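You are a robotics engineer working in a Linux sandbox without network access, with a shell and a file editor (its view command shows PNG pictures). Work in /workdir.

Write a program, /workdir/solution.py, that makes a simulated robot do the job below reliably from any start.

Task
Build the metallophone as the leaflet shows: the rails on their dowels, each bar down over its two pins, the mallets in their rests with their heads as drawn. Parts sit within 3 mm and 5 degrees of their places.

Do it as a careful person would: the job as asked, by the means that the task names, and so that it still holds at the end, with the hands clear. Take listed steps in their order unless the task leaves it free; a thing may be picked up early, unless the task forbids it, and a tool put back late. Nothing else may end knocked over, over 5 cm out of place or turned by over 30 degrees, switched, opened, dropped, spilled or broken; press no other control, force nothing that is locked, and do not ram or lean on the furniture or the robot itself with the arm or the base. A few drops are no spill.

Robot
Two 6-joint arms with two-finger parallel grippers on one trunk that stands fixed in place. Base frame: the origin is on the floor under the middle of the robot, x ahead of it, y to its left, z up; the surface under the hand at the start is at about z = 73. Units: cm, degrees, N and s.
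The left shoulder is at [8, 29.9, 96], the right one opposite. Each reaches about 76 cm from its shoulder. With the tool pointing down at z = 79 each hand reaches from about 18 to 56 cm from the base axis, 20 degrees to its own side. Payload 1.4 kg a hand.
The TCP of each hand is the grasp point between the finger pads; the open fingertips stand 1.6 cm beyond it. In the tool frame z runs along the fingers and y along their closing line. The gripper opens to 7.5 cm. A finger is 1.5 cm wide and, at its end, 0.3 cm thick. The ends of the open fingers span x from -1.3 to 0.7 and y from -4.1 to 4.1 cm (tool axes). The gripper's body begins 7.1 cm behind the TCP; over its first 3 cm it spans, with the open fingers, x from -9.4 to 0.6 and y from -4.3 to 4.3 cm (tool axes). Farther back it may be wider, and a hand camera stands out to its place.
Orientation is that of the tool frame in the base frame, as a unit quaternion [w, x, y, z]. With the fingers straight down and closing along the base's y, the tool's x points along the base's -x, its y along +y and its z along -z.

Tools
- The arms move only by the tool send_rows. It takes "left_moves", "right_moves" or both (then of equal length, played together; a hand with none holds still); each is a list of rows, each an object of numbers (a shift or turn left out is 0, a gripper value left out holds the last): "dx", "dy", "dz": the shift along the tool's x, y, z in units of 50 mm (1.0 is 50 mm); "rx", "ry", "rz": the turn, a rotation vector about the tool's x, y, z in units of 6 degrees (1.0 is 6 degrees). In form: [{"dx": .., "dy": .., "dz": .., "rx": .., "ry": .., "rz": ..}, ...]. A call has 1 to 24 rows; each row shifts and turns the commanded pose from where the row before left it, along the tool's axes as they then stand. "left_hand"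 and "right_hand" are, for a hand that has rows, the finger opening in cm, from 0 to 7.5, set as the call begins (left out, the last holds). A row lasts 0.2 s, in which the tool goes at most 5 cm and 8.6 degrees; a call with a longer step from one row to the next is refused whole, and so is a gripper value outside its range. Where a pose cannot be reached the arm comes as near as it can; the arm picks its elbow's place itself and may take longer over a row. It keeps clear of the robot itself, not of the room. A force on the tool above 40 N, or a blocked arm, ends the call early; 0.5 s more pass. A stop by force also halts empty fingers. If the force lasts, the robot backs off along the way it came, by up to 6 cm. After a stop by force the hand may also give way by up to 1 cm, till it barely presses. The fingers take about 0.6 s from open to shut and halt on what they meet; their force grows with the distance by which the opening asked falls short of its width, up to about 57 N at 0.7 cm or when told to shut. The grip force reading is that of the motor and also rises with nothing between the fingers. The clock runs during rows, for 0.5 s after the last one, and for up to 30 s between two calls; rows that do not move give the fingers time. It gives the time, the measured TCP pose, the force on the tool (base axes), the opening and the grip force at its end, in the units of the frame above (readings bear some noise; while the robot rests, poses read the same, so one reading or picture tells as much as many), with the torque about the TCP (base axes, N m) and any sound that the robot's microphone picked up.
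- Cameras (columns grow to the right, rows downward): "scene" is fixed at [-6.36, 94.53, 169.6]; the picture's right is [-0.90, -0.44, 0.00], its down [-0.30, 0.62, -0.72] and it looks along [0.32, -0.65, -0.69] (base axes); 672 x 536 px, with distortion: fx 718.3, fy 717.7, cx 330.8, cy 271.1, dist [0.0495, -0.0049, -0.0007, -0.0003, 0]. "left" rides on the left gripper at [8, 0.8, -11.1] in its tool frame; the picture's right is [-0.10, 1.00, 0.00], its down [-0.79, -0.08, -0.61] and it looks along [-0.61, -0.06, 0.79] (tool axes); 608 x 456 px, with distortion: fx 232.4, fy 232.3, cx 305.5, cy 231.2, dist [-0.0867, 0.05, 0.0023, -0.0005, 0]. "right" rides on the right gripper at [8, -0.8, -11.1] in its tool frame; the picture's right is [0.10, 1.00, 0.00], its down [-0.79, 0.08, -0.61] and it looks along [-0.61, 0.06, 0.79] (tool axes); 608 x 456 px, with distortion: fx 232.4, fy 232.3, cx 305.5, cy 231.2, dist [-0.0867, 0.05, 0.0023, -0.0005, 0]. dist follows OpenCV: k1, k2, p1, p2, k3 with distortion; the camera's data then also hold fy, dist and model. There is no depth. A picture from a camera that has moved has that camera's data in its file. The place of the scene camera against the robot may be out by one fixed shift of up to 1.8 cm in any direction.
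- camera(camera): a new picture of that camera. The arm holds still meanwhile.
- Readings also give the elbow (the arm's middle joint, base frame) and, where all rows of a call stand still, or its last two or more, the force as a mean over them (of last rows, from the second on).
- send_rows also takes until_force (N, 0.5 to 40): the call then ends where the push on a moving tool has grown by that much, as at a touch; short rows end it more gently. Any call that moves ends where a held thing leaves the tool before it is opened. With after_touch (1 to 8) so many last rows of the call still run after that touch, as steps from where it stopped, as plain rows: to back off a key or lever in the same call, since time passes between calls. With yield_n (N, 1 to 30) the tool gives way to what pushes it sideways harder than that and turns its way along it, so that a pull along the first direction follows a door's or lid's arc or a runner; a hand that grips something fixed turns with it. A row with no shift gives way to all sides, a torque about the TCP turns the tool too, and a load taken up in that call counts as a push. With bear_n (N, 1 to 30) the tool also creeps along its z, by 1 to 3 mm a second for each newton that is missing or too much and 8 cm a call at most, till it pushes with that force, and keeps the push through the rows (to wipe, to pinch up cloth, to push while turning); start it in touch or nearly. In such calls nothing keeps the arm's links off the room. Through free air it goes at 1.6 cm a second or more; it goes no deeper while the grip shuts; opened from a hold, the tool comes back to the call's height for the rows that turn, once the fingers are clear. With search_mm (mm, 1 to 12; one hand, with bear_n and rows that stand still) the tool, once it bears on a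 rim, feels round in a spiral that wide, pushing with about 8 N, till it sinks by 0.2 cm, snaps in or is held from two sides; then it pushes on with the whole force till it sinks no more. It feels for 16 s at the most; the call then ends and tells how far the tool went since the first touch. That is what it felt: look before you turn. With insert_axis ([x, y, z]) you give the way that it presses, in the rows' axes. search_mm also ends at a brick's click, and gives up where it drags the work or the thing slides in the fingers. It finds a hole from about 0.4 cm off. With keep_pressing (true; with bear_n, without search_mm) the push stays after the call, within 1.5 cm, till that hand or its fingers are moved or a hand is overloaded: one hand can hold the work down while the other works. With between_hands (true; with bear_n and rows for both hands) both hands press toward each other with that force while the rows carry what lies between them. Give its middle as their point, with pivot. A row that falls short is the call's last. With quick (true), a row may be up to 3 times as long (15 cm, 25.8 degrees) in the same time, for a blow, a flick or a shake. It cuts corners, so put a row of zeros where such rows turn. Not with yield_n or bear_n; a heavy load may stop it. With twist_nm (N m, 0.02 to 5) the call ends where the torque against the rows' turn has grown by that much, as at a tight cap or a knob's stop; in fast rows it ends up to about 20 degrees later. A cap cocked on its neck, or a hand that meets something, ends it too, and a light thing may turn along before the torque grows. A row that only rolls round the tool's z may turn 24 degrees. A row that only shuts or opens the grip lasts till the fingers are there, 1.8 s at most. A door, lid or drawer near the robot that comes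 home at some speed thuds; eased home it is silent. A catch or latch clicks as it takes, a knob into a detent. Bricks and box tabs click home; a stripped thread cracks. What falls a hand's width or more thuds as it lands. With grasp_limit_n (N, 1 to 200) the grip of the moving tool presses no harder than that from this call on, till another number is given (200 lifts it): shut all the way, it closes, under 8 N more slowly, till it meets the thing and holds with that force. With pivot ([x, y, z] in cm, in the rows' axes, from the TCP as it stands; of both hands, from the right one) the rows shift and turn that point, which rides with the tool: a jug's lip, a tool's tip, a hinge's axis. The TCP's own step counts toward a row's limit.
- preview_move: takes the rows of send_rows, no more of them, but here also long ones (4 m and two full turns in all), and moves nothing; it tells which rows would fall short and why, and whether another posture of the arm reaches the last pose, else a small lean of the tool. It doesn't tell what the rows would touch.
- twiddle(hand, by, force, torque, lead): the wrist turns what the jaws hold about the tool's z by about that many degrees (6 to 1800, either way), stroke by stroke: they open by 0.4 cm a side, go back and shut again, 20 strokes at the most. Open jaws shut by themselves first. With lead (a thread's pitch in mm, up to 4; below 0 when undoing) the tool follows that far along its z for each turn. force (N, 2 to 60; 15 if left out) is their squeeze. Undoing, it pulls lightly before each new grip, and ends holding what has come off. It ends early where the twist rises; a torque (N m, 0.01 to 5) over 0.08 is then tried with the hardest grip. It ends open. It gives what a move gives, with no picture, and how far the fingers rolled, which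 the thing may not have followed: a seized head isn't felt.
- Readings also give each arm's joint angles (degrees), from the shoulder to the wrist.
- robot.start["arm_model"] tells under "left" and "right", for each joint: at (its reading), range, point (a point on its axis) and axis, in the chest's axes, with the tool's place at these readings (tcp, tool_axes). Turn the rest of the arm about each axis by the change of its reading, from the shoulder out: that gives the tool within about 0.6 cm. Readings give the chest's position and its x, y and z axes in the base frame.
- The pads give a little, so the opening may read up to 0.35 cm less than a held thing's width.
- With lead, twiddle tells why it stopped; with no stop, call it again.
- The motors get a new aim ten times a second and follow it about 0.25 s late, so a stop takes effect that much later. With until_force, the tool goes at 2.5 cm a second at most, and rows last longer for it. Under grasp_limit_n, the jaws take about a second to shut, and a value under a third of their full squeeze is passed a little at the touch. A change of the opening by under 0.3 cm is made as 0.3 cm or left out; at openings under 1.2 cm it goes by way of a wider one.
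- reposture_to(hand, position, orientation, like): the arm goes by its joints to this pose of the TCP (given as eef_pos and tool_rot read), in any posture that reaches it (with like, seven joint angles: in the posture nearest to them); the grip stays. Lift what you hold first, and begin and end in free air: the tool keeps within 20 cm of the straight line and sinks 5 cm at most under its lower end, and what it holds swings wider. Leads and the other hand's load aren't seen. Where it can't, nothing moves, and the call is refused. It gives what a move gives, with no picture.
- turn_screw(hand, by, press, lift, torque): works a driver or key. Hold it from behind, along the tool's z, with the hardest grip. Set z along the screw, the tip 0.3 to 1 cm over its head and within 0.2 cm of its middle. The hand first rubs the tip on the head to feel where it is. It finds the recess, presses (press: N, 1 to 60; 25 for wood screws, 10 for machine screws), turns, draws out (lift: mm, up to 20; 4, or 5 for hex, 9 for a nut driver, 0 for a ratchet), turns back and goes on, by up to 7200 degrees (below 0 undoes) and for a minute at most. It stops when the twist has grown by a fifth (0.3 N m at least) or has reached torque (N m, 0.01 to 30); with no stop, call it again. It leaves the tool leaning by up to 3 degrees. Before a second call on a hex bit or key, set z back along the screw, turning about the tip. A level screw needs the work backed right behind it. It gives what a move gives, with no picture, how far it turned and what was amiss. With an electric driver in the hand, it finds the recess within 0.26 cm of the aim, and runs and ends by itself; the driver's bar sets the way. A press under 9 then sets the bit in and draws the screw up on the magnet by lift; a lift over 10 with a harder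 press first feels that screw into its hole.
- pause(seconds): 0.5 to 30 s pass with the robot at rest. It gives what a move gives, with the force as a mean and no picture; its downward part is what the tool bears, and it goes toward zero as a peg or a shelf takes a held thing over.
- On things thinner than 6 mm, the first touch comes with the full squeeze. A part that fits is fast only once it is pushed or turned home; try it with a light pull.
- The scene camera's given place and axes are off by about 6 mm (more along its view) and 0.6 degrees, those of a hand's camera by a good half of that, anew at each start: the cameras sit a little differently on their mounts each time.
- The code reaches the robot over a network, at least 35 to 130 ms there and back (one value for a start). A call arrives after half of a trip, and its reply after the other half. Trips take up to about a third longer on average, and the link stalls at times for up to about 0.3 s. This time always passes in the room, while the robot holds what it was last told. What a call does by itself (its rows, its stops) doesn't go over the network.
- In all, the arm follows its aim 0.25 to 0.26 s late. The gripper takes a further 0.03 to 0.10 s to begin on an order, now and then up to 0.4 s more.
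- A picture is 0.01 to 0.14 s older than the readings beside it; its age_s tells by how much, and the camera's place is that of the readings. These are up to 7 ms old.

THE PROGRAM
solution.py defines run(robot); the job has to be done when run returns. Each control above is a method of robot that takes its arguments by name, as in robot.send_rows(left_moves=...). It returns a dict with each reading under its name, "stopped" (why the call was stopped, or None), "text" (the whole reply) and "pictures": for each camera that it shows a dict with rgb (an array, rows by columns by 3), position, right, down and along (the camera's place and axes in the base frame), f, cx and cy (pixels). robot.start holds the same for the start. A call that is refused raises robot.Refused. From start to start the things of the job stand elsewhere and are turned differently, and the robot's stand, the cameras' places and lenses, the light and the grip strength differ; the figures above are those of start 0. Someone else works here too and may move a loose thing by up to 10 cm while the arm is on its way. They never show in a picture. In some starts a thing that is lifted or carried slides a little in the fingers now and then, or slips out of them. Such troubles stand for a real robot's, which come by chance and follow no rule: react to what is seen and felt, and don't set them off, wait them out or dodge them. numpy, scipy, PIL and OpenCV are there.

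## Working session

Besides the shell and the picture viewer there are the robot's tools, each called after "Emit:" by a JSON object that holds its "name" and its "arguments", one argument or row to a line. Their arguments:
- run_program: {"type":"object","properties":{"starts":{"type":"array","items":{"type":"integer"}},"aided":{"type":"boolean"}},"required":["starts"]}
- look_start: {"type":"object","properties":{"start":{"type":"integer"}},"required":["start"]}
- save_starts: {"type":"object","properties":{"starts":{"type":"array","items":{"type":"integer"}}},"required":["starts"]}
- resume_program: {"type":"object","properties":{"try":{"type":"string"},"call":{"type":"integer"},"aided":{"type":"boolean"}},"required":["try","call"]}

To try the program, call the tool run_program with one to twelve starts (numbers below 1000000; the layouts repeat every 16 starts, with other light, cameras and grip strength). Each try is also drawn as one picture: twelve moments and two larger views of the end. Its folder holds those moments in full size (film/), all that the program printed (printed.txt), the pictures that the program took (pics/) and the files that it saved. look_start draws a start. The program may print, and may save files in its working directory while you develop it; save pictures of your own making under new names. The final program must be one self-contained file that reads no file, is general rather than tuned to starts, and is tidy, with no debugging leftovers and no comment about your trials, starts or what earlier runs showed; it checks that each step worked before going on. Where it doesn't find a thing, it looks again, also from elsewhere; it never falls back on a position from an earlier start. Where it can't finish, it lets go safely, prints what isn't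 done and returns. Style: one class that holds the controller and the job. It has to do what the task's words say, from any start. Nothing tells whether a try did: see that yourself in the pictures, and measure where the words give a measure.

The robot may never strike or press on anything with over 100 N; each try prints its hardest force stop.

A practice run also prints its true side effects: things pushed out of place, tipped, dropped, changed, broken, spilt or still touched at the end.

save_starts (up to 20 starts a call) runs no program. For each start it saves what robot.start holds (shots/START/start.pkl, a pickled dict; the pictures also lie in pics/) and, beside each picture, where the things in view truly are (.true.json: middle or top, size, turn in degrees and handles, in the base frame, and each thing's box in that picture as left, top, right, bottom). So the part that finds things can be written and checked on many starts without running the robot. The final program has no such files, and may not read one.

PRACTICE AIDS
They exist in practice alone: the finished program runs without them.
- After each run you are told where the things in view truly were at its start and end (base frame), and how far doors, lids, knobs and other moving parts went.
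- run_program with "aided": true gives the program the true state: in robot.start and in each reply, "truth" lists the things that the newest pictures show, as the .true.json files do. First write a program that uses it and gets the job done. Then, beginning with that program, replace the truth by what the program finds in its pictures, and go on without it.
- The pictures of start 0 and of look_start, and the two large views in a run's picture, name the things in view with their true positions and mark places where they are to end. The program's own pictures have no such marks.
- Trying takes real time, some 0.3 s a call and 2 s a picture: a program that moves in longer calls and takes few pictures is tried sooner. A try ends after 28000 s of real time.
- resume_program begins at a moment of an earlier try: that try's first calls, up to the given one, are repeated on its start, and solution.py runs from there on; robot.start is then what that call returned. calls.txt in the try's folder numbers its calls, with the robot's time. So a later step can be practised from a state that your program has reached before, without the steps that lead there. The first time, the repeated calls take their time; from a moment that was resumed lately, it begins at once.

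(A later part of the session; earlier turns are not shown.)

View /workdir/v/a.png

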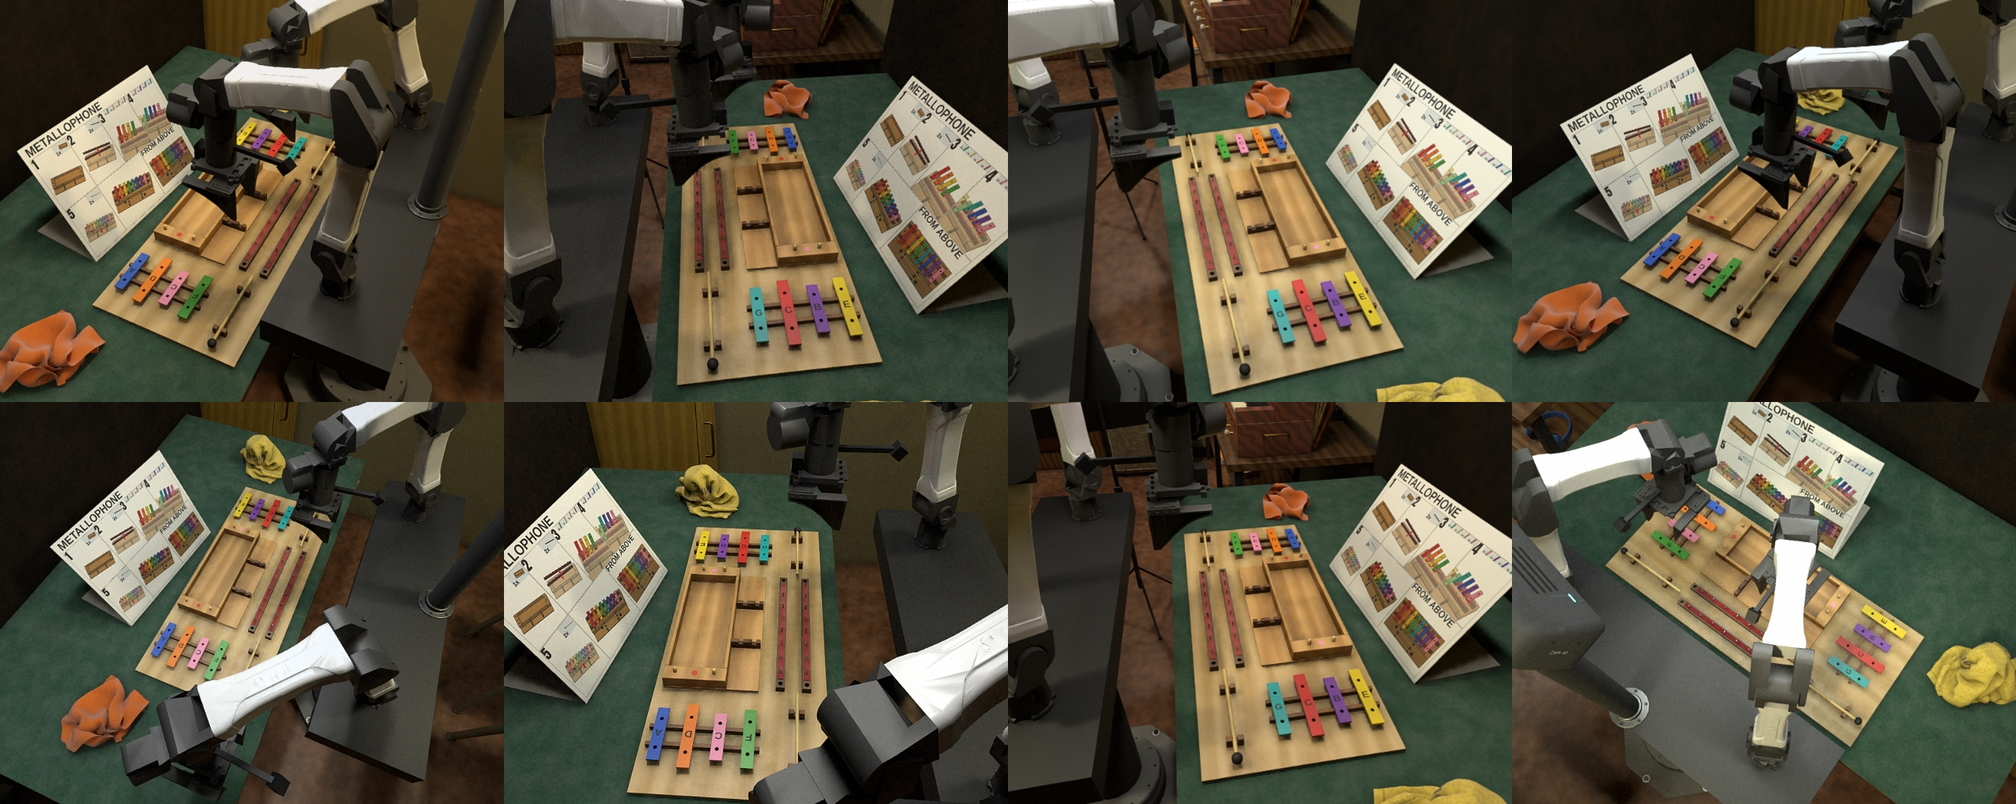

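View /workdir/v/b.png

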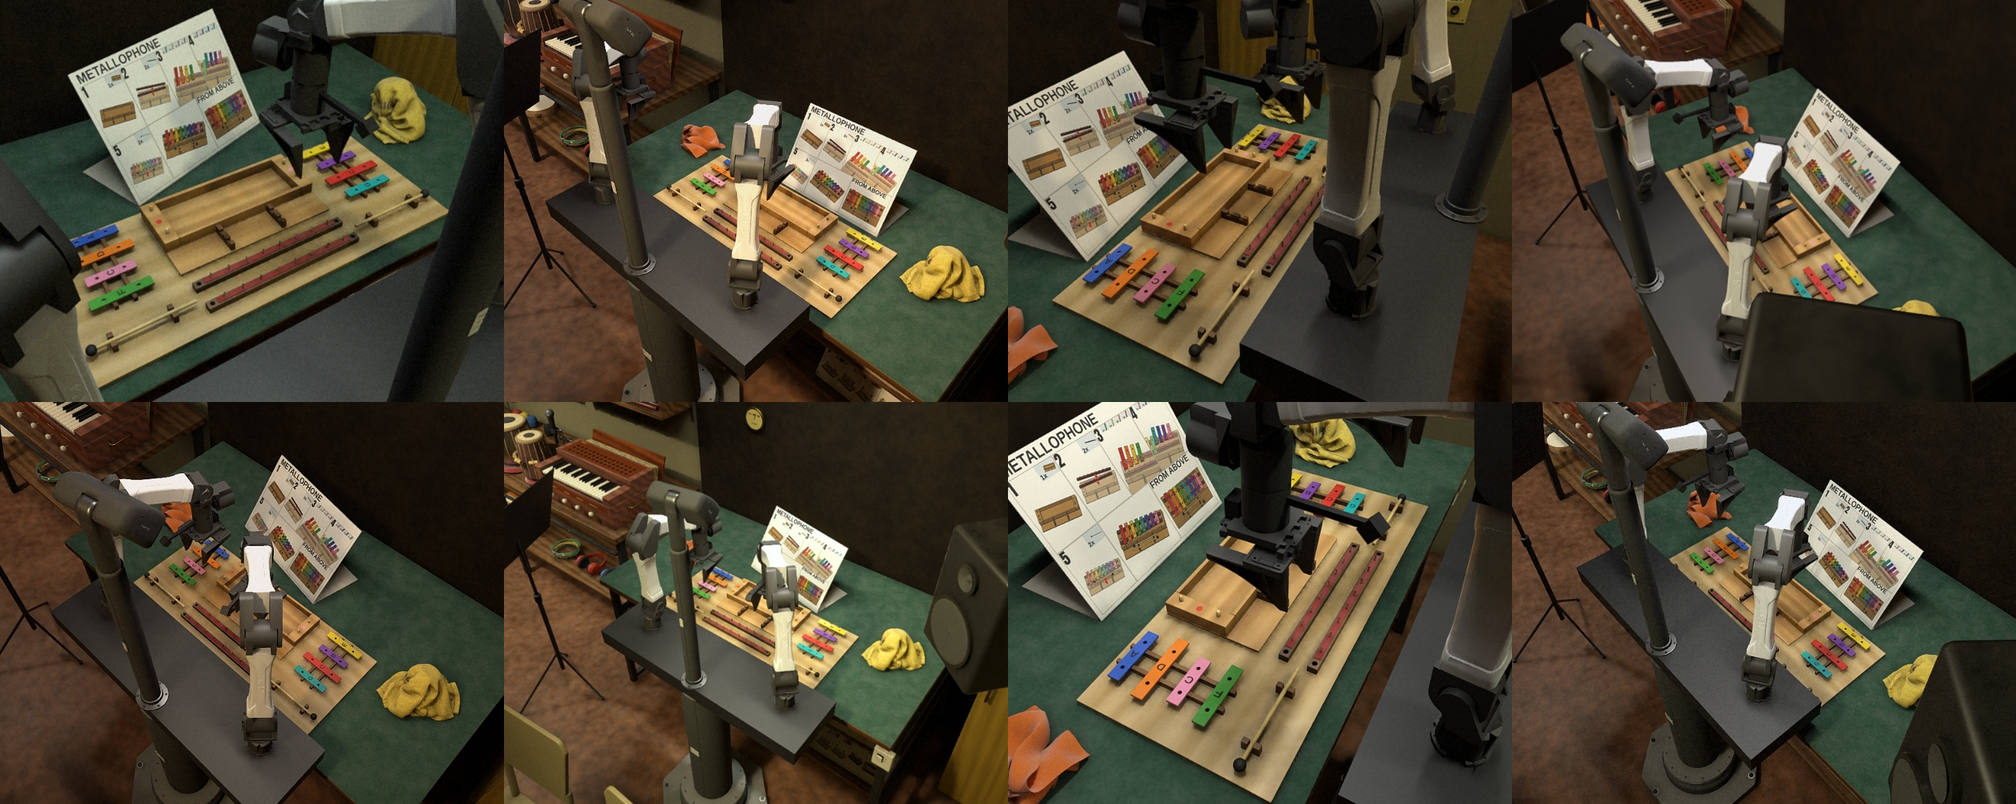

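View /workdir/v/c.png

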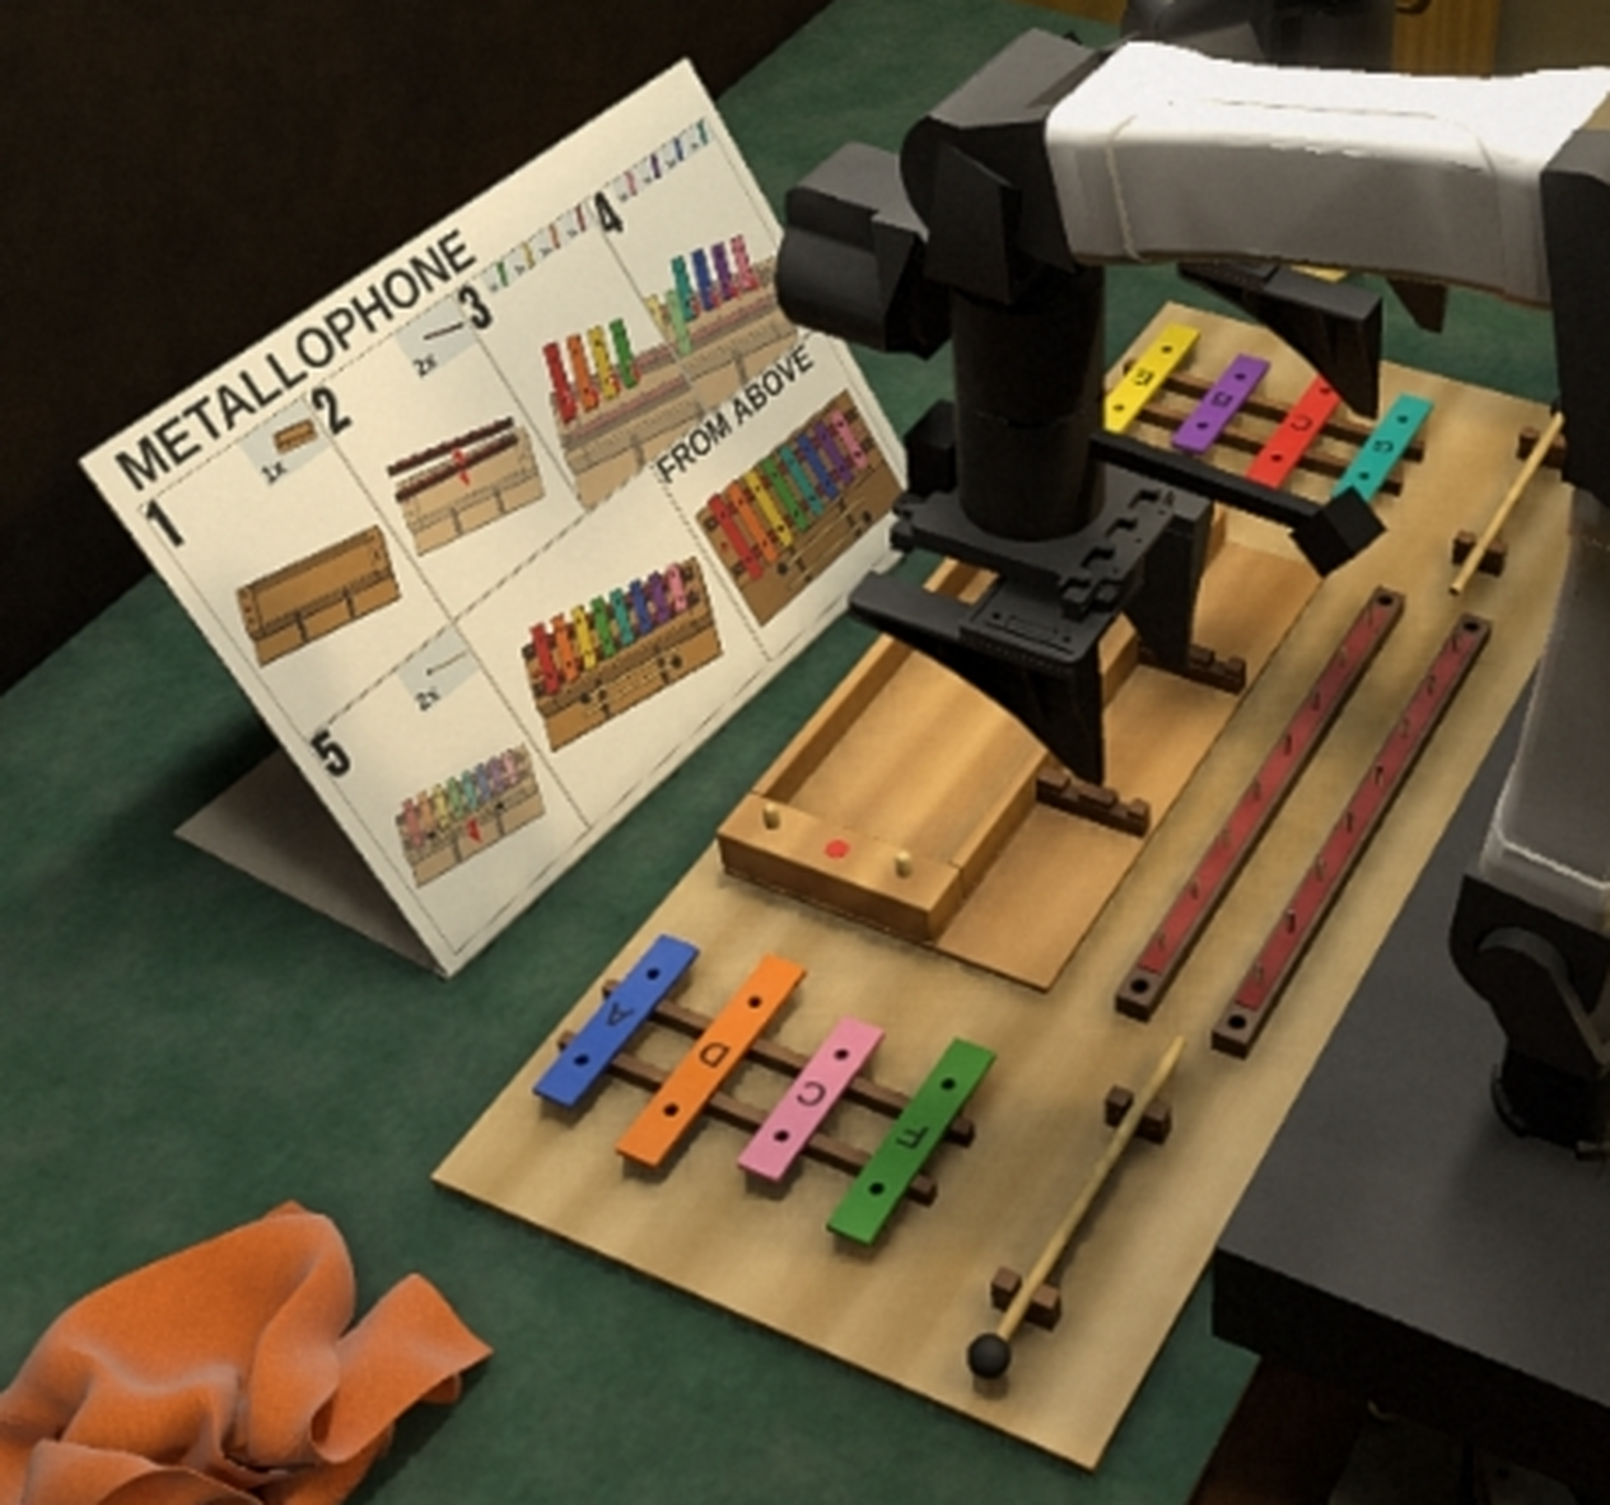

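```bash
cd /workdir; python3 -c "
import json,pickle,numpy as np
for i in range(16):
    d=pickle.load(open(f'shots/{i}/start.pkl','rb'))
    seen={}
    for c in ['scene','left','right']:
        t=json.load(open(f'shots/{i}/pics/000_{c}.true.json'))['things']
        for x in t:
            if 'size' not in x: print('   nosize',c,x); continue
            seen[(x['name'],tuple(x['centre']))]=x
    b=[x for x in seen.values() if 'board' in x['name']][0]
    print(i,'board',b['centre'],b['yaw'],'L',d['left_eef_pos'],'R',d['right_eef_pos'],'cam',d['pictures']['scene']['position'],d['pictures']['scene']['f'],d['pictures']['left']['f'],d['pictures']['right']['f'],d['pictures']['left']['rgb'].shape, d['chest position'])
    print('     ',[(x['name'][:5],max(x['size']),round(x['centre'][0]-b['centre'][0],1),round(x['centre'][1]-b['centre'][1],1),x['yaw']) for x in seen.values()])
"
```

```text
0 board [36.5, 9.0, 74.4] -90.0 L [26.8, 28.95, 99.09] R [27.19, -1.78, 96.24] cam [ -6.36  94.53 169.6 ] 718.3 232.4 232.4 (456, 608, 3) [0.02, -0.02, 96.01]
      [('pin r', 33.6, -7.8, 0.0, -90.0), ('pin r', 33.6, -13.0, 0.0, -90.0), ('tone ', 13.5, 2.9, -28.5, 0.0), ('tone ', 12.9, 8.3, 28.5, 0.0), ('tone ', 12.4, 13.7, -28.5, 0.0), ('tone ', 11.8, -2.5, 28.5, 0.0), ('tone ', 11.2, -2.5, -28.5, 0.0), ('tone ', 10.7, 13.7, 28.5, 0.0), ('tone ', 10.1, 8.3, -28.5, 0.0), ('tone ', 9.5, 2.9, 28.5, 0.0), ('lesso', 20.0, -11.1, 28.0, 90.0), ('lesso', 20.0, -11.1, -28.0, -90.0), ('metal', 78.0, 0.0, 0.0, -90.0), ('metal', 35.0, 5.8, 0.0, -90.0)]
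1 board [41.5, 4.0, 74.4] -90.0 L [33.98, 20.31, 96.25] R [26.66, -6.16, 96.24] cam [ 33.52 -66.71 140.61] 542.5 232.4 232.4 (456, 608, 3) [0.01, -0.01, 96.0]
      [('pin r', 33.6, -7.8, 0.0, -90.0), ('pin r', 33.6, -13.0, 0.0, -90.0), ('tone ', 13.5, 2.9, -28.5, 0.0), ('tone ', 12.9, 8.3, 28.5, 0.0), ('tone ', 12.4, 13.7, -28.5, 0.0), ('tone ', 11.8, -2.5, 28.5, 0.0), ('tone ', 11.2, -2.5, -28.5, 0.0), ('tone ', 10.7, 13.7, 28.5, 0.0), ('tone ', 10.1, 8.3, -28.5, 0.0), ('tone ', 9.5, 2.9, 28.5, 0.0), ('lesso', 20.0, -11.1, 28.0, 90.0), ('lesso', 20.0, -11.1, -28.0, -90.0), ('metal', 78.0, 0.0, 0.0, -90.0), ('metal', 35.0, 5.8, 0.0, -90.0)]
2 board [51.5, 4.0, 74.4] -90.0 L [22.96, 50.13, 96.16] R [26.38, -6.82, 100.21] cam [ 34.12 -67.43 143.46] 559.3 232.4 232.4 (456, 608, 3) [-0.0, -0.01, 96.0]
      [('pin r', 33.6, -7.8, 0.0, -90.0), ('pin r', 33.6, -13.0, 0.0, -90.0), ('tone ', 13.5, 2.9, -28.5, 0.0), ('tone ', 12.9, 8.3, 28.5, 0.0), ('tone ', 12.4, 13.7, -28.5, 0.0), ('tone ', 11.8, -2.5, 28.5, 0.0), ('tone ', 11.2, -2.5, -28.5, 0.0), ('tone ', 10.7, 13.7, 28.5, 0.0), ('tone ', 10.1, 8.3, -28.5, 0.0), ('tone ', 9.5, 2.9, 28.5, 0.0), ('lesso', 20.0, -11.1, 28.0, 90.0), ('lesso', 20.0, -11.1, -28.0, -90.0), ('metal', 78.0, 0.0, 0.0, -90.0), ('metal', 35.0, 5.8, 0.0, -90.0)]
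3 board [46.5, 9.0, 74.4] -90.0 L [33.21, 27.25, 96.19] R [26.96, -4.81, 98.25] cam [ -1.05  98.57 162.86] 718.3 232.4 232.4 (456, 608, 3) [-0.0, 0.0, 96.0]
      [('pin r', 33.6, -7.8, 0.0, -90.0), ('pin r', 33.6, -13.0, 0.0, -90.0), ('tone ', 13.5, 2.9, -28.5, 0.0), ('tone ', 12.9, 8.3, 28.5, 0.0), ('tone ', 12.4, 13.7, -28.5, 0.0), ('tone ', 11.8, -2.5, 28.5, 0.0), ('tone ', 11.2, -2.5, -28.5, 0.0), ('tone ', 10.7, 13.7, 28.5, 0.0), ('tone ', 10.1, 8.3, -28.5, 0.0), ('tone ', 9.5, 2.9, 28.5, 0.0), ('lesso', 20.0, -11.1, 28.0, 90.0), ('lesso', 20.0, -11.1, -28.0, -90.0), ('metal', 78.0, 0.0, 0.0, -90.0), ('metal', 35.0, 5.8, 0.0, -90.0)]
   nosize scene {'name': 'orange record cloth', 'centre': [62.8, 56.3, 75.0], 'corners': [[71.4, 63.7, 73.1], [65.4, 66.1, 74.5], [55.5, 49.1, 73.6], [68.7, 46.4, 73.1]], 'top_z': 79.2, 'own_corners': [[61.5, 55.5, 73.1], [55.5, 49.1, 73.6], [69.5, 50.0, 73.1], [67.0, 63.8, 73.1]], 'lies_open': 0.29, 'box': [81, 364, 199, 467]}
   nosize left {'name': 'orange record cloth', 'centre': [62.8, 56.3, 75.0], 'corners': [[71.4, 63.7, 73.1], [65.4, 66.1, 74.5], [55.5, 49.1, 73.6], [68.7, 46.4, 73.1]], 'top_z': 79.2, 'own_corners': [[61.5, 55.5, 73.1], [55.5, 49.1, 73.6], [69.5, 50.0, 73.1], [67.0, 63.8, 73.1]], 'lies_open': 0.29, 'box': [283, 273, 364, 327]}
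   nosize right {'name': 'orange record cloth', 'centre': [62.8, 56.3, 75.0], 'corners': [[71.4, 63.7, 73.1], [65.4, 66.1, 74.5], [55.5, 49.1, 73.6], [68.7, 46.4, 73.1]], 'top_z': 79.2, 'own_corners': [[61.5, 55.5, 73.1], [55.5, 49.1, 73.6], [69.5, 50.0, 73.1], [67.0, 63.8, 73.1]], 'lies_open': 0.29, 'box': [483, 290, 591, 345]}
4 board [46.5, 4.0, 74.4] -90.0 L [27.78, 57.48, 96.28] R [26.98, -4.79, 96.2] cam [ 22.27  62.88 166.25] 474.8 232.4 232.4 (456, 608, 3) [0.0, -0.01, 96.0]
      [('pin r', 33.6, -7.8, 0.0, -90.0), ('pin r', 33.6, -13.0, 0.0, -90.0), ('tone ', 13.5, 2.9, -28.5, 0.0), ('tone ', 12.9, 8.3, 28.5, 0.0), ('tone ', 12.4, 13.7, -28.5, 0.0), ('tone ', 11.8, -2.5, 28.5, 0.0), ('tone ', 11.2, -2.5, -28.5, 0.0), ('tone ', 10.7, 13.7, 28.5, 0.0), ('tone ', 10.1, 8.3, -28.5, 0.0), ('tone ', 9.5, 2.9, 28.5, 0.0), ('lesso', 20.0, -11.1, 28.0, 90.0), ('lesso', 20.0, -11.1, -28.0, -90.0), ('metal', 78.0, 0.0, 0.0, -90.0), ('metal', 35.0, 5.8, 0.0, -90.0)]
   nosize scene {'name': 'orange record cloth', 'centre': [62.8, 41.3, 75.0], 'corners': [[71.4, 48.7, 73.1], [65.4, 51.0, 74.5], [55.5, 34.0, 73.6], [68.7, 31.3, 73.1]], 'top_z': 79.2, 'own_corners': [[61.5, 40.5, 73.1], [55.5, 34.0, 73.6], [69.5, 35.0, 73.1], [67.0, 48.8, 73.1]], 'lies_open': 0.29}
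   nosize left {'name': 'orange record cloth', 'centre': [62.8, 41.3, 75.0], 'corners': [[71.4, 48.7, 73.1], [65.4, 51.0, 74.5], [55.5, 34.0, 73.6], [68.7, 31.3, 73.1]], 'top_z': 79.2, 'own_corners': [[61.5, 40.5, 73.1], [55.5, 34.0, 73.6], [69.5, 35.0, 73.1], [67.0, 48.8, 73.1]], 'lies_open': 0.29, 'box': [261, 270, 343, 325]}
   nosize right {'name': 'orange record cloth', 'centre': [62.8, 41.3, 75.0], 'corners': [[71.4, 48.7, 73.1], [65.4, 51.0, 74.5], [55.5, 34.0, 73.6], [68.7, 31.3, 73.1]], 'top_z': 79.2, 'own_corners': [[61.5, 40.5, 73.1], [55.5, 34.0, 73.6], [69.5, 35.0, 73.1], [67.0, 48.8, 73.1]], 'lies_open': 0.29, 'box': [466, 251, 562, 303]}
5 board [46.5, -11.0, 74.4] -90.0 L [27.73, 44.02, 96.18] R [29.59, -15.44, 102.42] cam [ 40.48  66.28 154.11] 665.0 232.4 232.4 (456, 608, 3) [-0.0, -0.0, 95.98]
      [('pin r', 33.6, -7.8, 0.0, -90.0), ('pin r', 33.6, -13.0, 0.0, -90.0), ('tone ', 13.5, 2.9, -28.5, 0.0), ('tone ', 12.9, 8.3, 28.5, 0.0), ('tone ', 12.4, 13.7, -28.5, 0.0), ('tone ', 11.8, -2.5, 28.5, 0.0), ('tone ', 11.2, -2.5, -28.5, 0.0), ('tone ', 10.7, 13.7, 28.5, 0.0), ('tone ', 10.1, 8.3, -28.5, 0.0), ('tone ', 9.5, 2.9, 28.5, 0.0), ('lesso', 20.0, -11.1, 28.0, 90.0), ('lesso', 20.0, -11.1, -28.0, -90.0), ('metal', 78.0, 0.0, 0.0, -90.0), ('metal', 35.0, 5.8, 0.0, -90.0)]
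   nosize scene {'name': 'orange record cloth', 'centre': [62.8, 51.3, 75.0], 'corners': [[71.4, 58.7, 73.1], [65.4, 61.0, 74.5], [55.5, 44.0, 73.6], [68.8, 41.3, 73.1]], 'top_z': 79.2, 'own_corners': [[61.5, 50.5, 73.1], [55.5, 44.0, 73.6], [69.5, 45.0, 73.1], [67.0, 58.8, 73.1]], 'lies_open': 0.29, 'box': [340, 108, 403, 158]}
   nosize left {'name': 'orange record cloth', 'centre': [62.8, 51.3, 75.0], 'corners': [[71.4, 58.7, 73.1], [65.4, 61.0, 74.5], [55.5, 44.0, 73.6], [68.8, 41.3, 73.1]], 'top_z': 79.2, 'own_corners': [[61.5, 50.5, 73.1], [55.5, 44.0, 73.6], [69.5, 45.0, 73.1], [67.0, 58.8, 73.1]], 'lies_open': 0.29, 'box': [289, 278, 368, 322]}
   nosize right {'name': 'orange record cloth', 'centre': [62.8, 51.3, 75.0], 'corners': [[71.4, 58.7, 73.1], [65.4, 61.0, 74.5], [55.5, 44.0, 73.6], [68.8, 41.3, 73.1]], 'top_z': 79.2, 'own_corners': [[61.5, 50.5, 73.1], [55.5, 44.0, 73.6], [69.5, 45.0, 73.1], [67.0, 58.8, 73.1]], 'lies_open': 0.29, 'box': [461, 280, 545, 327]}
6 board [46.5, -1.0, 74.4] -90.0 L [24.58, 48.26, 96.09] R [26.11, -7.81, 101.09] cam [ 32.61 -73.3  137.78] 552.8 232.4 232.4 (456, 608, 3) [-0.01, -0.01, 95.99]
      [('pin r', 33.6, -7.8, 0.0, -90.0), ('pin r', 33.6, -13.0, 0.0, -90.0), ('tone ', 13.5, 2.9, -28.5, 0.0), ('tone ', 12.9, 8.3, 28.5, 0.0), ('tone ', 12.4, 13.7, -28.5, 0.0), ('tone ', 11.8, -2.5, 28.5, 0.0), ('tone ', 11.2, -2.5, -28.5, 0.0), ('tone ', 10.7, 13.7, 28.5, 0.0), ('tone ', 10.1, 8.3, -28.5, 0.0), ('tone ', 9.5, 2.9, 28.5, 0.0), ('lesso', 20.0, -11.1, 28.0, 90.0), ('lesso', 20.0, -11.1, -28.0, -90.0), ('metal', 78.0, 0.0, 0.0, -90.0), ('metal', 35.0, 5.8, 0.0, -90.0)]
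7 board [36.5, -6.0, 74.4] -90.0 L [29.63, 15.53, 100.11] R [30.44, -13.99, 101.46] cam [ -1.72 -31.96 207.22] 718.3 232.4 232.4 (456, 608, 3) [0.01, -0.01, 96.01]
      [('pin r', 33.6, -7.8, 0.0, -90.0), ('pin r', 33.6, -13.0, 0.0, -90.0), ('tone ', 13.5, 2.9, -28.5, 0.0), ('tone ', 12.9, 8.3, 28.5, 0.0), ('tone ', 12.4, 13.7, -28.5, 0.0), ('tone ', 11.8, -2.5, 28.5, 0.0), ('tone ', 11.2, -2.5, -28.5, 0.0), ('tone ', 10.7, 13.7, 28.5, 0.0), ('tone ', 10.1, 8.3, -28.5, 0.0), ('tone ', 9.5, 2.9, 28.5, 0.0), ('lesso', 20.0, -11.1, 28.0, 90.0), ('lesso', 20.0, -11.1, -28.0, -90.0), ('metal', 78.0, 0.0, 0.0, -90.0), ('metal', 35.0, 5.8, 0.0, -90.0), ('metal', 42.0, 30.0, 13.0, -88.0)]
   nosize scene {'name': 'orange record cloth', 'centre': [62.8, 41.3, 75.0], 'corners': [[71.4, 48.7, 73.1], [65.4, 51.0, 74.5], [55.5, 34.0, 73.6], [68.7, 31.3, 73.1]], 'top_z': 79.2, 'own_corners': [[61.5, 40.5, 73.1], [55.5, 34.0, 73.6], [69.5, 35.0, 73.1], [67.0, 48.8, 73.1]], 'lies_open': 0.29}
   nosize left {'name': 'orange record cloth', 'centre': [62.8, 41.3, 75.0], 'corners': [[71.4, 48.7, 73.1], [65.4, 51.0, 74.5], [55.5, 34.0, 73.6], [68.7, 31.3, 73.1]], 'top_z': 79.2, 'own_corners': [[61.5, 40.5, 73.1], [55.5, 34.0, 73.6], [69.5, 35.0, 73.1], [67.0, 48.8, 73.1]], 'lies_open': 0.29, 'box': [276, 254, 355, 306]}
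   nosize right {'name': 'orange record cloth', 'centre': [62.8, 41.3, 75.0], 'corners': [[71.4, 48.7, 73.1], [65.4, 51.0, 74.5], [55.5, 34.0, 73.6], [68.7, 31.3, 73.1]], 'top_z': 79.2, 'own_corners': [[61.5, 40.5, 73.1], [55.5, 34.0, 73.6], [69.5, 35.0, 73.1], [67.0, 48.8, 73.1]], 'lies_open': 0.29, 'box': [491, 254, 617, 315]}
8 board [46.5, -11.0, 74.4] -90.0 L [27.89, 44.07, 99.0] R [35.29, -17.74, 96.23] cam [-20.53  29.84 152.42] 718.3 232.4 232.4 (456, 608, 3) [-0.01, 0.01, 96.0]
      [('pin r', 33.6, -7.8, 0.0, -90.0), ('pin r', 33.6, -13.0, 0.0, -90.0), ('tone ', 13.5, 2.9, -28.5, 0.0), ('tone ', 12.9, 8.3, 28.5, 0.0), ('tone ', 12.4, 13.7, -28.5, 0.0), ('tone ', 11.8, -2.5, 28.5, 0.0), ('tone ', 11.2, -2.5, -28.5, 0.0), ('tone ', 10.7, 13.7, 28.5, 0.0), ('tone ', 10.1, 8.3, -28.5, 0.0), ('tone ', 9.5, 2.9, 28.5, 0.0), ('lesso', 20.0, -11.1, 28.0, 90.0), ('lesso', 20.0, -11.1, -28.0, -90.0), ('metal', 78.0, 0.0, 0.0, -90.0), ('metal', 35.0, 5.8, 0.0, -90.0)]
   nosize scene {'name': 'orange record cloth', 'centre': [57.8, 46.3, 75.0], 'corners': [[66.4, 53.7, 73.1], [60.4, 56.0, 74.5], [50.5, 39.0, 73.6], [63.7, 36.3, 73.1]], 'top_z': 79.2, 'own_corners': [[56.5, 45.5, 73.1], [50.5, 39.0, 73.6], [64.5, 40.0, 73.1], [62.0, 53.8, 73.1]], 'lies_open': 0.29, 'box': [235, 166, 295, 210]}
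   nosize left {'name': 'orange record cloth', 'centre': [57.8, 46.3, 75.0], 'corners': [[66.4, 53.7, 73.1], [60.4, 56.0, 74.5], [50.5, 39.0, 73.6], [63.7, 36.3, 73.1]], 'top_z': 79.2, 'own_corners': [[56.5, 45.5, 73.1], [50.5, 39.0, 73.6], [64.5, 40.0, 73.1], [62.0, 53.8, 73.1]], 'lies_open': 0.29, 'box': [293, 251, 375, 309]}
   nosize right {'name': 'orange record cloth', 'centre': [57.8, 46.3, 75.0], 'corners': [[66.4, 53.7, 73.1], [60.4, 56.0, 74.5], [50.5, 39.0, 73.6], [63.7, 36.3, 73.1]], 'top_z': 79.2, 'own_corners': [[56.5, 45.5, 73.1], [50.5, 39.0, 73.6], [64.5, 40.0, 73.1], [62.0, 53.8, 73.1]], 'lies_open': 0.29, 'box': [483, 259, 607, 323]}
9 board [41.5, -6.0, 74.4] -90.0 L [26.12, 46.09, 101.36] R [31.84, -10.43, 96.29] cam [-57.   -93.88 195.75] 718.3 232.4 232.4 (456, 608, 3) [-0.01, -0.01, 95.99]
      [('pin r', 33.6, -7.8, 0.0, -90.0), ('pin r', 33.6, -13.0, 0.0, -90.0), ('tone ', 13.5, 2.9, -28.5, 0.0), ('tone ', 12.9, 8.3, 28.5, 0.0), ('tone ', 12.4, 13.7, -28.5, 0.0), ('tone ', 11.8, -2.5, 28.5, 0.0), ('tone ', 11.2, -2.5, -28.5, 0.0), ('tone ', 10.7, 13.7, 28.5, 0.0), ('tone ', 10.1, 8.3, -28.5, 0.0), ('tone ', 9.5, 2.9, 28.5, 0.0), ('lesso', 20.0, -11.1, 28.0, 90.0), ('lesso', 20.0, -11.1, -28.0, -90.0), ('metal', 78.0, 0.0, 0.0, -90.0), ('metal', 35.0, 5.8, 0.0, -90.0), ('metal', 42.0, 29.2, -9.1, -91.0)]
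10 board [36.5, 4.0, 74.4] -90.0 L [30.98, 24.38, 99.91] R [27.03, -4.63, 96.2] cam [ -0.79  72.39 133.69] 589.4 232.4 232.4 (456, 608, 3) [-0.01, 0.0, 95.99]
      [('pin r', 33.6, -7.8, 0.0, -90.0), ('pin r', 33.6, -13.0, 0.0, -90.0), ('tone ', 13.5, 2.9, -28.5, 0.0), ('tone ', 12.9, 8.3, 28.5, 0.0), ('tone ', 12.4, 13.7, -28.5, 0.0), ('tone ', 11.8, -2.5, 28.5, 0.0), ('tone ', 11.2, -2.5, -28.5, 0.0), ('tone ', 10.7, 13.7, 28.5, 0.0), ('tone ', 10.1, 8.3, -28.5, 0.0), ('tone ', 9.5, 2.9, 28.5, 0.0), ('lesso', 20.0, -11.1, 28.0, 90.0), ('lesso', 20.0, -11.1, -28.0, -90.0), ('metal', 78.0, 0.0, 0.0, -90.0), ('metal', 35.0, 5.8, 0.0, -90.0), ('metal', 42.0, 31.2, 9.2, -83.0)]
   nosize scene {'name': 'orange record cloth', 'centre': [52.8, 61.3, 75.0], 'corners': [[61.4, 68.7, 73.1], [55.4, 71.0, 74.5], [45.5, 54.0, 73.6], [58.8, 51.3, 73.1]], 'top_z': 79.2, 'own_corners': [[51.5, 60.5, 73.1], [45.5, 54.0, 73.6], [59.5, 55.0, 73.1], [57.0, 68.8, 73.1]], 'lies_open': 0.29, 'box': [272, 141, 323, 183]}
   nosize left {'name': 'orange record cloth', 'centre': [52.8, 61.3, 75.0], 'corners': [[61.4, 68.7, 73.1], [55.4, 71.0, 74.5], [45.5, 54.0, 73.6], [58.8, 51.3, 73.1]], 'top_z': 79.2, 'own_corners': [[51.5, 60.5, 73.1], [45.5, 54.0, 73.6], [59.5, 55.0, 73.1], [57.0, 68.8, 73.1]], 'lies_open': 0.29, 'box': [417, 201, 534, 275]}
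   nosize right {'name': 'orange record cloth', 'centre': [52.8, 61.3, 75.0], 'corners': [[61.4, 68.7, 73.1], [55.4, 71.0, 74.5], [45.5, 54.0, 73.6], [58.8, 51.3, 73.1]], 'top_z': 79.2, 'own_corners': [[51.5, 60.5, 73.1], [45.5, 54.0, 73.6], [59.5, 55.0, 73.1], [57.0, 68.8, 73.1]], 'lies_open': 0.29, 'box': [529, 260, 709, 336]}
11 board [36.5, 9.0, 74.4] -90.0 L [30.87, 31.38, 96.23] R [27.15, -3.27, 96.24] cam [-20.94 -87.59 211.29] 718.3 232.4 232.4 (456, 608, 3) [0.0, 0.02, 95.98]
      [('pin r', 33.6, -7.8, 0.0, -90.0), ('pin r', 33.6, -13.0, 0.0, -90.0), ('tone ', 13.5, 2.9, -28.5, 0.0), ('tone ', 12.9, 8.3, 28.5, 0.0), ('tone ', 12.4, 13.7, -28.5, 0.0), ('tone ', 11.8, -2.5, 28.5, 0.0), ('tone ', 11.2, -2.5, -28.5, 0.0), ('tone ', 10.7, 13.7, 28.5, 0.0), ('tone ', 10.1, 8.3, -28.5, 0.0), ('tone ', 9.5, 2.9, 28.5, 0.0), ('lesso', 20.0, -11.1, 28.0, 90.0), ('lesso', 20.0, -11.1, -28.0, -90.0), ('metal', 78.0, 0.0, 0.0, -90.0), ('metal', 35.0, 5.8, 0.0, -90.0), ('metal', 42.0, 31.4, 3.3, -90.0)]
12 board [36.5, 4.0, 74.4] -90.0 L [32.41, 22.15, 96.19] R [27.01, -4.77, 96.24] cam [-32.74 -64.73 220.88] 718.3 232.4 232.4 (456, 608, 3) [-0.01, 0.01, 96.0]
      [('pin r', 33.6, -7.8, 0.0, -90.0), ('pin r', 33.6, -13.0, 0.0, -90.0), ('tone ', 13.5, 2.9, -28.5, 0.0), ('tone ', 12.9, 8.3, 28.5, 0.0), ('tone ', 12.4, 13.7, -28.5, 0.0), ('tone ', 11.8, -2.5, 28.5, 0.0), ('tone ', 11.2, -2.5, -28.5, 0.0), ('tone ', 10.7, 13.7, 28.5, 0.0), ('tone ', 10.1, 8.3, -28.5, 0.0), ('tone ', 9.5, 2.9, 28.5, 0.0), ('lesso', 20.0, -11.1, 28.0, 90.0), ('lesso', 20.0, -11.1, -28.0, -90.0), ('metal', 78.0, 0.0, 0.0, -90.0), ('metal', 35.0, 5.8, 0.0, -90.0), ('metal', 42.0, 34.3, 7.7, -103.0)]
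13 board [41.5, 9.0, 74.4] -90.0 L [28.39, 27.39, 96.2] R [27.25, -3.69, 96.29] cam [-88.28 -88.53 229.5 ] 718.3 232.4 232.4 (456, 608, 3) [0.01, 0.01, 95.99]
      [('pin r', 33.6, -7.8, 0.0, -90.0), ('pin r', 33.6, -13.0, 0.0, -90.0), ('tone ', 13.5, 2.9, -28.5, 0.0), ('tone ', 12.9, 8.3, 28.5, 0.0), ('tone ', 12.4, 13.7, -28.5, 0.0), ('tone ', 11.8, -2.5, 28.5, 0.0), ('tone ', 11.2, -2.5, -28.5, 0.0), ('tone ', 10.7, 13.7, 28.5, 0.0), ('tone ', 10.1, 8.3, -28.5, 0.0), ('tone ', 9.5, 2.9, 28.5, 0.0), ('lesso', 20.0, -11.1, 28.0, 90.0), ('lesso', 20.0, -11.1, -28.0, -90.0), ('metal', 78.0, 0.0, 0.0, -90.0), ('metal', 35.0, 5.8, 0.0, -90.0)]
14 board [41.5, 4.0, 74.4] -90.0 L [30.92, 24.8, 96.22] R [26.58, -6.31, 101.57] cam [ 12.86  69.92 141.78] 680.6 232.4 232.4 (456, 608, 3) [0.0, 0.02, 96.02]
      [('pin r', 33.6, -7.8, 0.0, -90.0), ('pin r', 33.6, -13.0, 0.0, -90.0), ('tone ', 13.5, 2.9, -28.5, 0.0), ('tone ', 12.9, 8.3, 28.5, 0.0), ('tone ', 12.4, 13.7, -28.5, 0.0), ('tone ', 11.8, -2.5, 28.5, 0.0), ('tone ', 11.2, -2.5, -28.5, 0.0), ('tone ', 10.7, 13.7, 28.5, 0.0), ('tone ', 10.1, 8.3, -28.5, 0.0), ('tone ', 9.5, 2.9, 28.5, 0.0), ('lesso', 20.0, -11.1, 28.0, 90.0), ('lesso', 20.0, -11.1, -28.0, -90.0), ('metal', 78.0, 0.0, 0.0, -90.0), ('metal', 35.0, 5.8, 0.0, -90.0)]
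   nosize scene {'name': 'orange record cloth', 'centre': [47.8, 51.3, 75.0], 'corners': [[56.4, 58.7, 73.1], [50.4, 61.1, 74.5], [40.5, 44.1, 73.6], [53.7, 41.4, 73.1]], 'top_z': 79.2, 'own_corners': [[46.5, 50.5, 73.1], [40.5, 44.1, 73.6], [54.5, 45.0, 73.1], [52.0, 58.8, 73.1]], 'lies_open': 0.29, 'box': [233, 118, 294, 168]}
   nosize left {'name': 'orange record cloth', 'centre': [47.8, 51.3, 75.0], 'corners': [[56.4, 58.7, 73.1], [50.4, 61.1, 74.5], [40.5, 44.1, 73.6], [53.7, 41.4, 73.1]], 'top_z': 79.2, 'own_corners': [[46.5, 50.5, 73.1], [40.5, 44.1, 73.6], [54.5, 45.0, 73.1], [52.0, 58.8, 73.1]], 'lies_open': 0.29, 'box': [404, 164, 517, 243]}
   nosize right {'name': 'orange record cloth', 'centre': [47.8, 51.3, 75.0], 'corners': [[56.4, 58.7, 73.1], [50.4, 61.1, 74.5], [40.5, 44.1, 73.6], [53.7, 41.4, 73.1]], 'top_z': 79.2, 'own_corners': [[46.5, 50.5, 73.1], [40.5, 44.1, 73.6], [54.5, 45.0, 73.1], [52.0, 58.8, 73.1]], 'lies_open': 0.29, 'box': [539, 179, 765, 274]}
15 board [31.5, -1.0, 74.4] -90.0 L [32.18, 22.83, 101.05] R [32.23, -8.58, 96.24] cam [-41.82 -87.09 209.7 ] 718.3 232.4 232.4 (456, 608, 3) [-0.0, -0.01, 96.0]
      [('pin r', 33.6, -7.8, 0.0, -90.0), ('pin r', 33.6, -13.0, 0.0, -90.0), ('tone ', 13.5, 2.9, -28.5, 0.0), ('tone ', 12.9, 8.3, 28.5, 0.0), ('tone ', 12.4, 13.7, -28.5, 0.0), ('tone ', 11.8, -2.5, 28.5, 0.0), ('tone ', 11.2, -2.5, -28.5, 0.0), ('tone ', 10.7, 13.7, 28.5, 0.0), ('tone ', 10.1, 8.3, -28.5, 0.0), ('tone ', 9.5, 2.9, 28.5, 0.0), ('lesso', 20.0, -11.1, 28.0, 90.0), ('lesso', 20.0, -11.1, -28.0, -90.0), ('metal', 35.0, 5.8, 0.0, -90.0), ('metal', 78.0, 0.0, 0.0, -90.0), ('metal', 42.0, 32.6, -10.0, -96.0)]
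```

Emit:
{"name": "look_start", "arguments": {
  "start": 8
}}

```text
clock: 0.0
left_eef_pos: [27.89, 44.07, 99.0]
left_tool_rot: [0.002, -0.001, 1.0, 0.01]
left_ft_force: [1.1, -0.4, -0.3]
left_wrist_torque: [0.0, -0.04, -0.04]
left_width: 7.49
left_gripper_force: 0.1
left_joint angles: [-27.7, 5.0, 0.0, 97.0, 77.3, 91.0, -27.6]
left_elbow: [9.81, 31.98, 122.28]
right_eef_pos: [35.29, -17.74, 96.23]
right_tool_rot: [0.0, 0.0, 1.0, 0.003]
right_ft_force: [-0.5, 0.6, 0.3]
right_wrist_torque: [-0.02, -0.02, -0.01]
right_width: 7.49
right_gripper_force: 0.1
right_joint angles: [19.9, 19.0, 0.0, 86.4, 74.5, 89.7, 19.9]
right_elbow: [16.0, -26.4, 121.01]
chest position: [-0.01, 0.01, 96.0]
chest axes: [[1.0, -0.0002, 0.0], [0.0002, 1.0, 0.0], [0.0, 0.0, 1.0]]
pictures: runs/002_start8/pics/000_scene.png, runs/002_start8/pics/000_right.png, runs/002_start8/pics/000_left.png
```

```bash
cd /workdir; python3 -c "
from PIL import Image
Image.open('shots/8/pics/000_scene.png').crop((70,0,370,290)).resize((1500,1450),Image.LANCZOS).save('v/a.png')
Image.open('shots/5/pics/000_scene.png').crop((180,150,450,530)).resize((1080,1520),Image.LANCZOS).save('v/b.png')
"
```

```text
(no output)
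```

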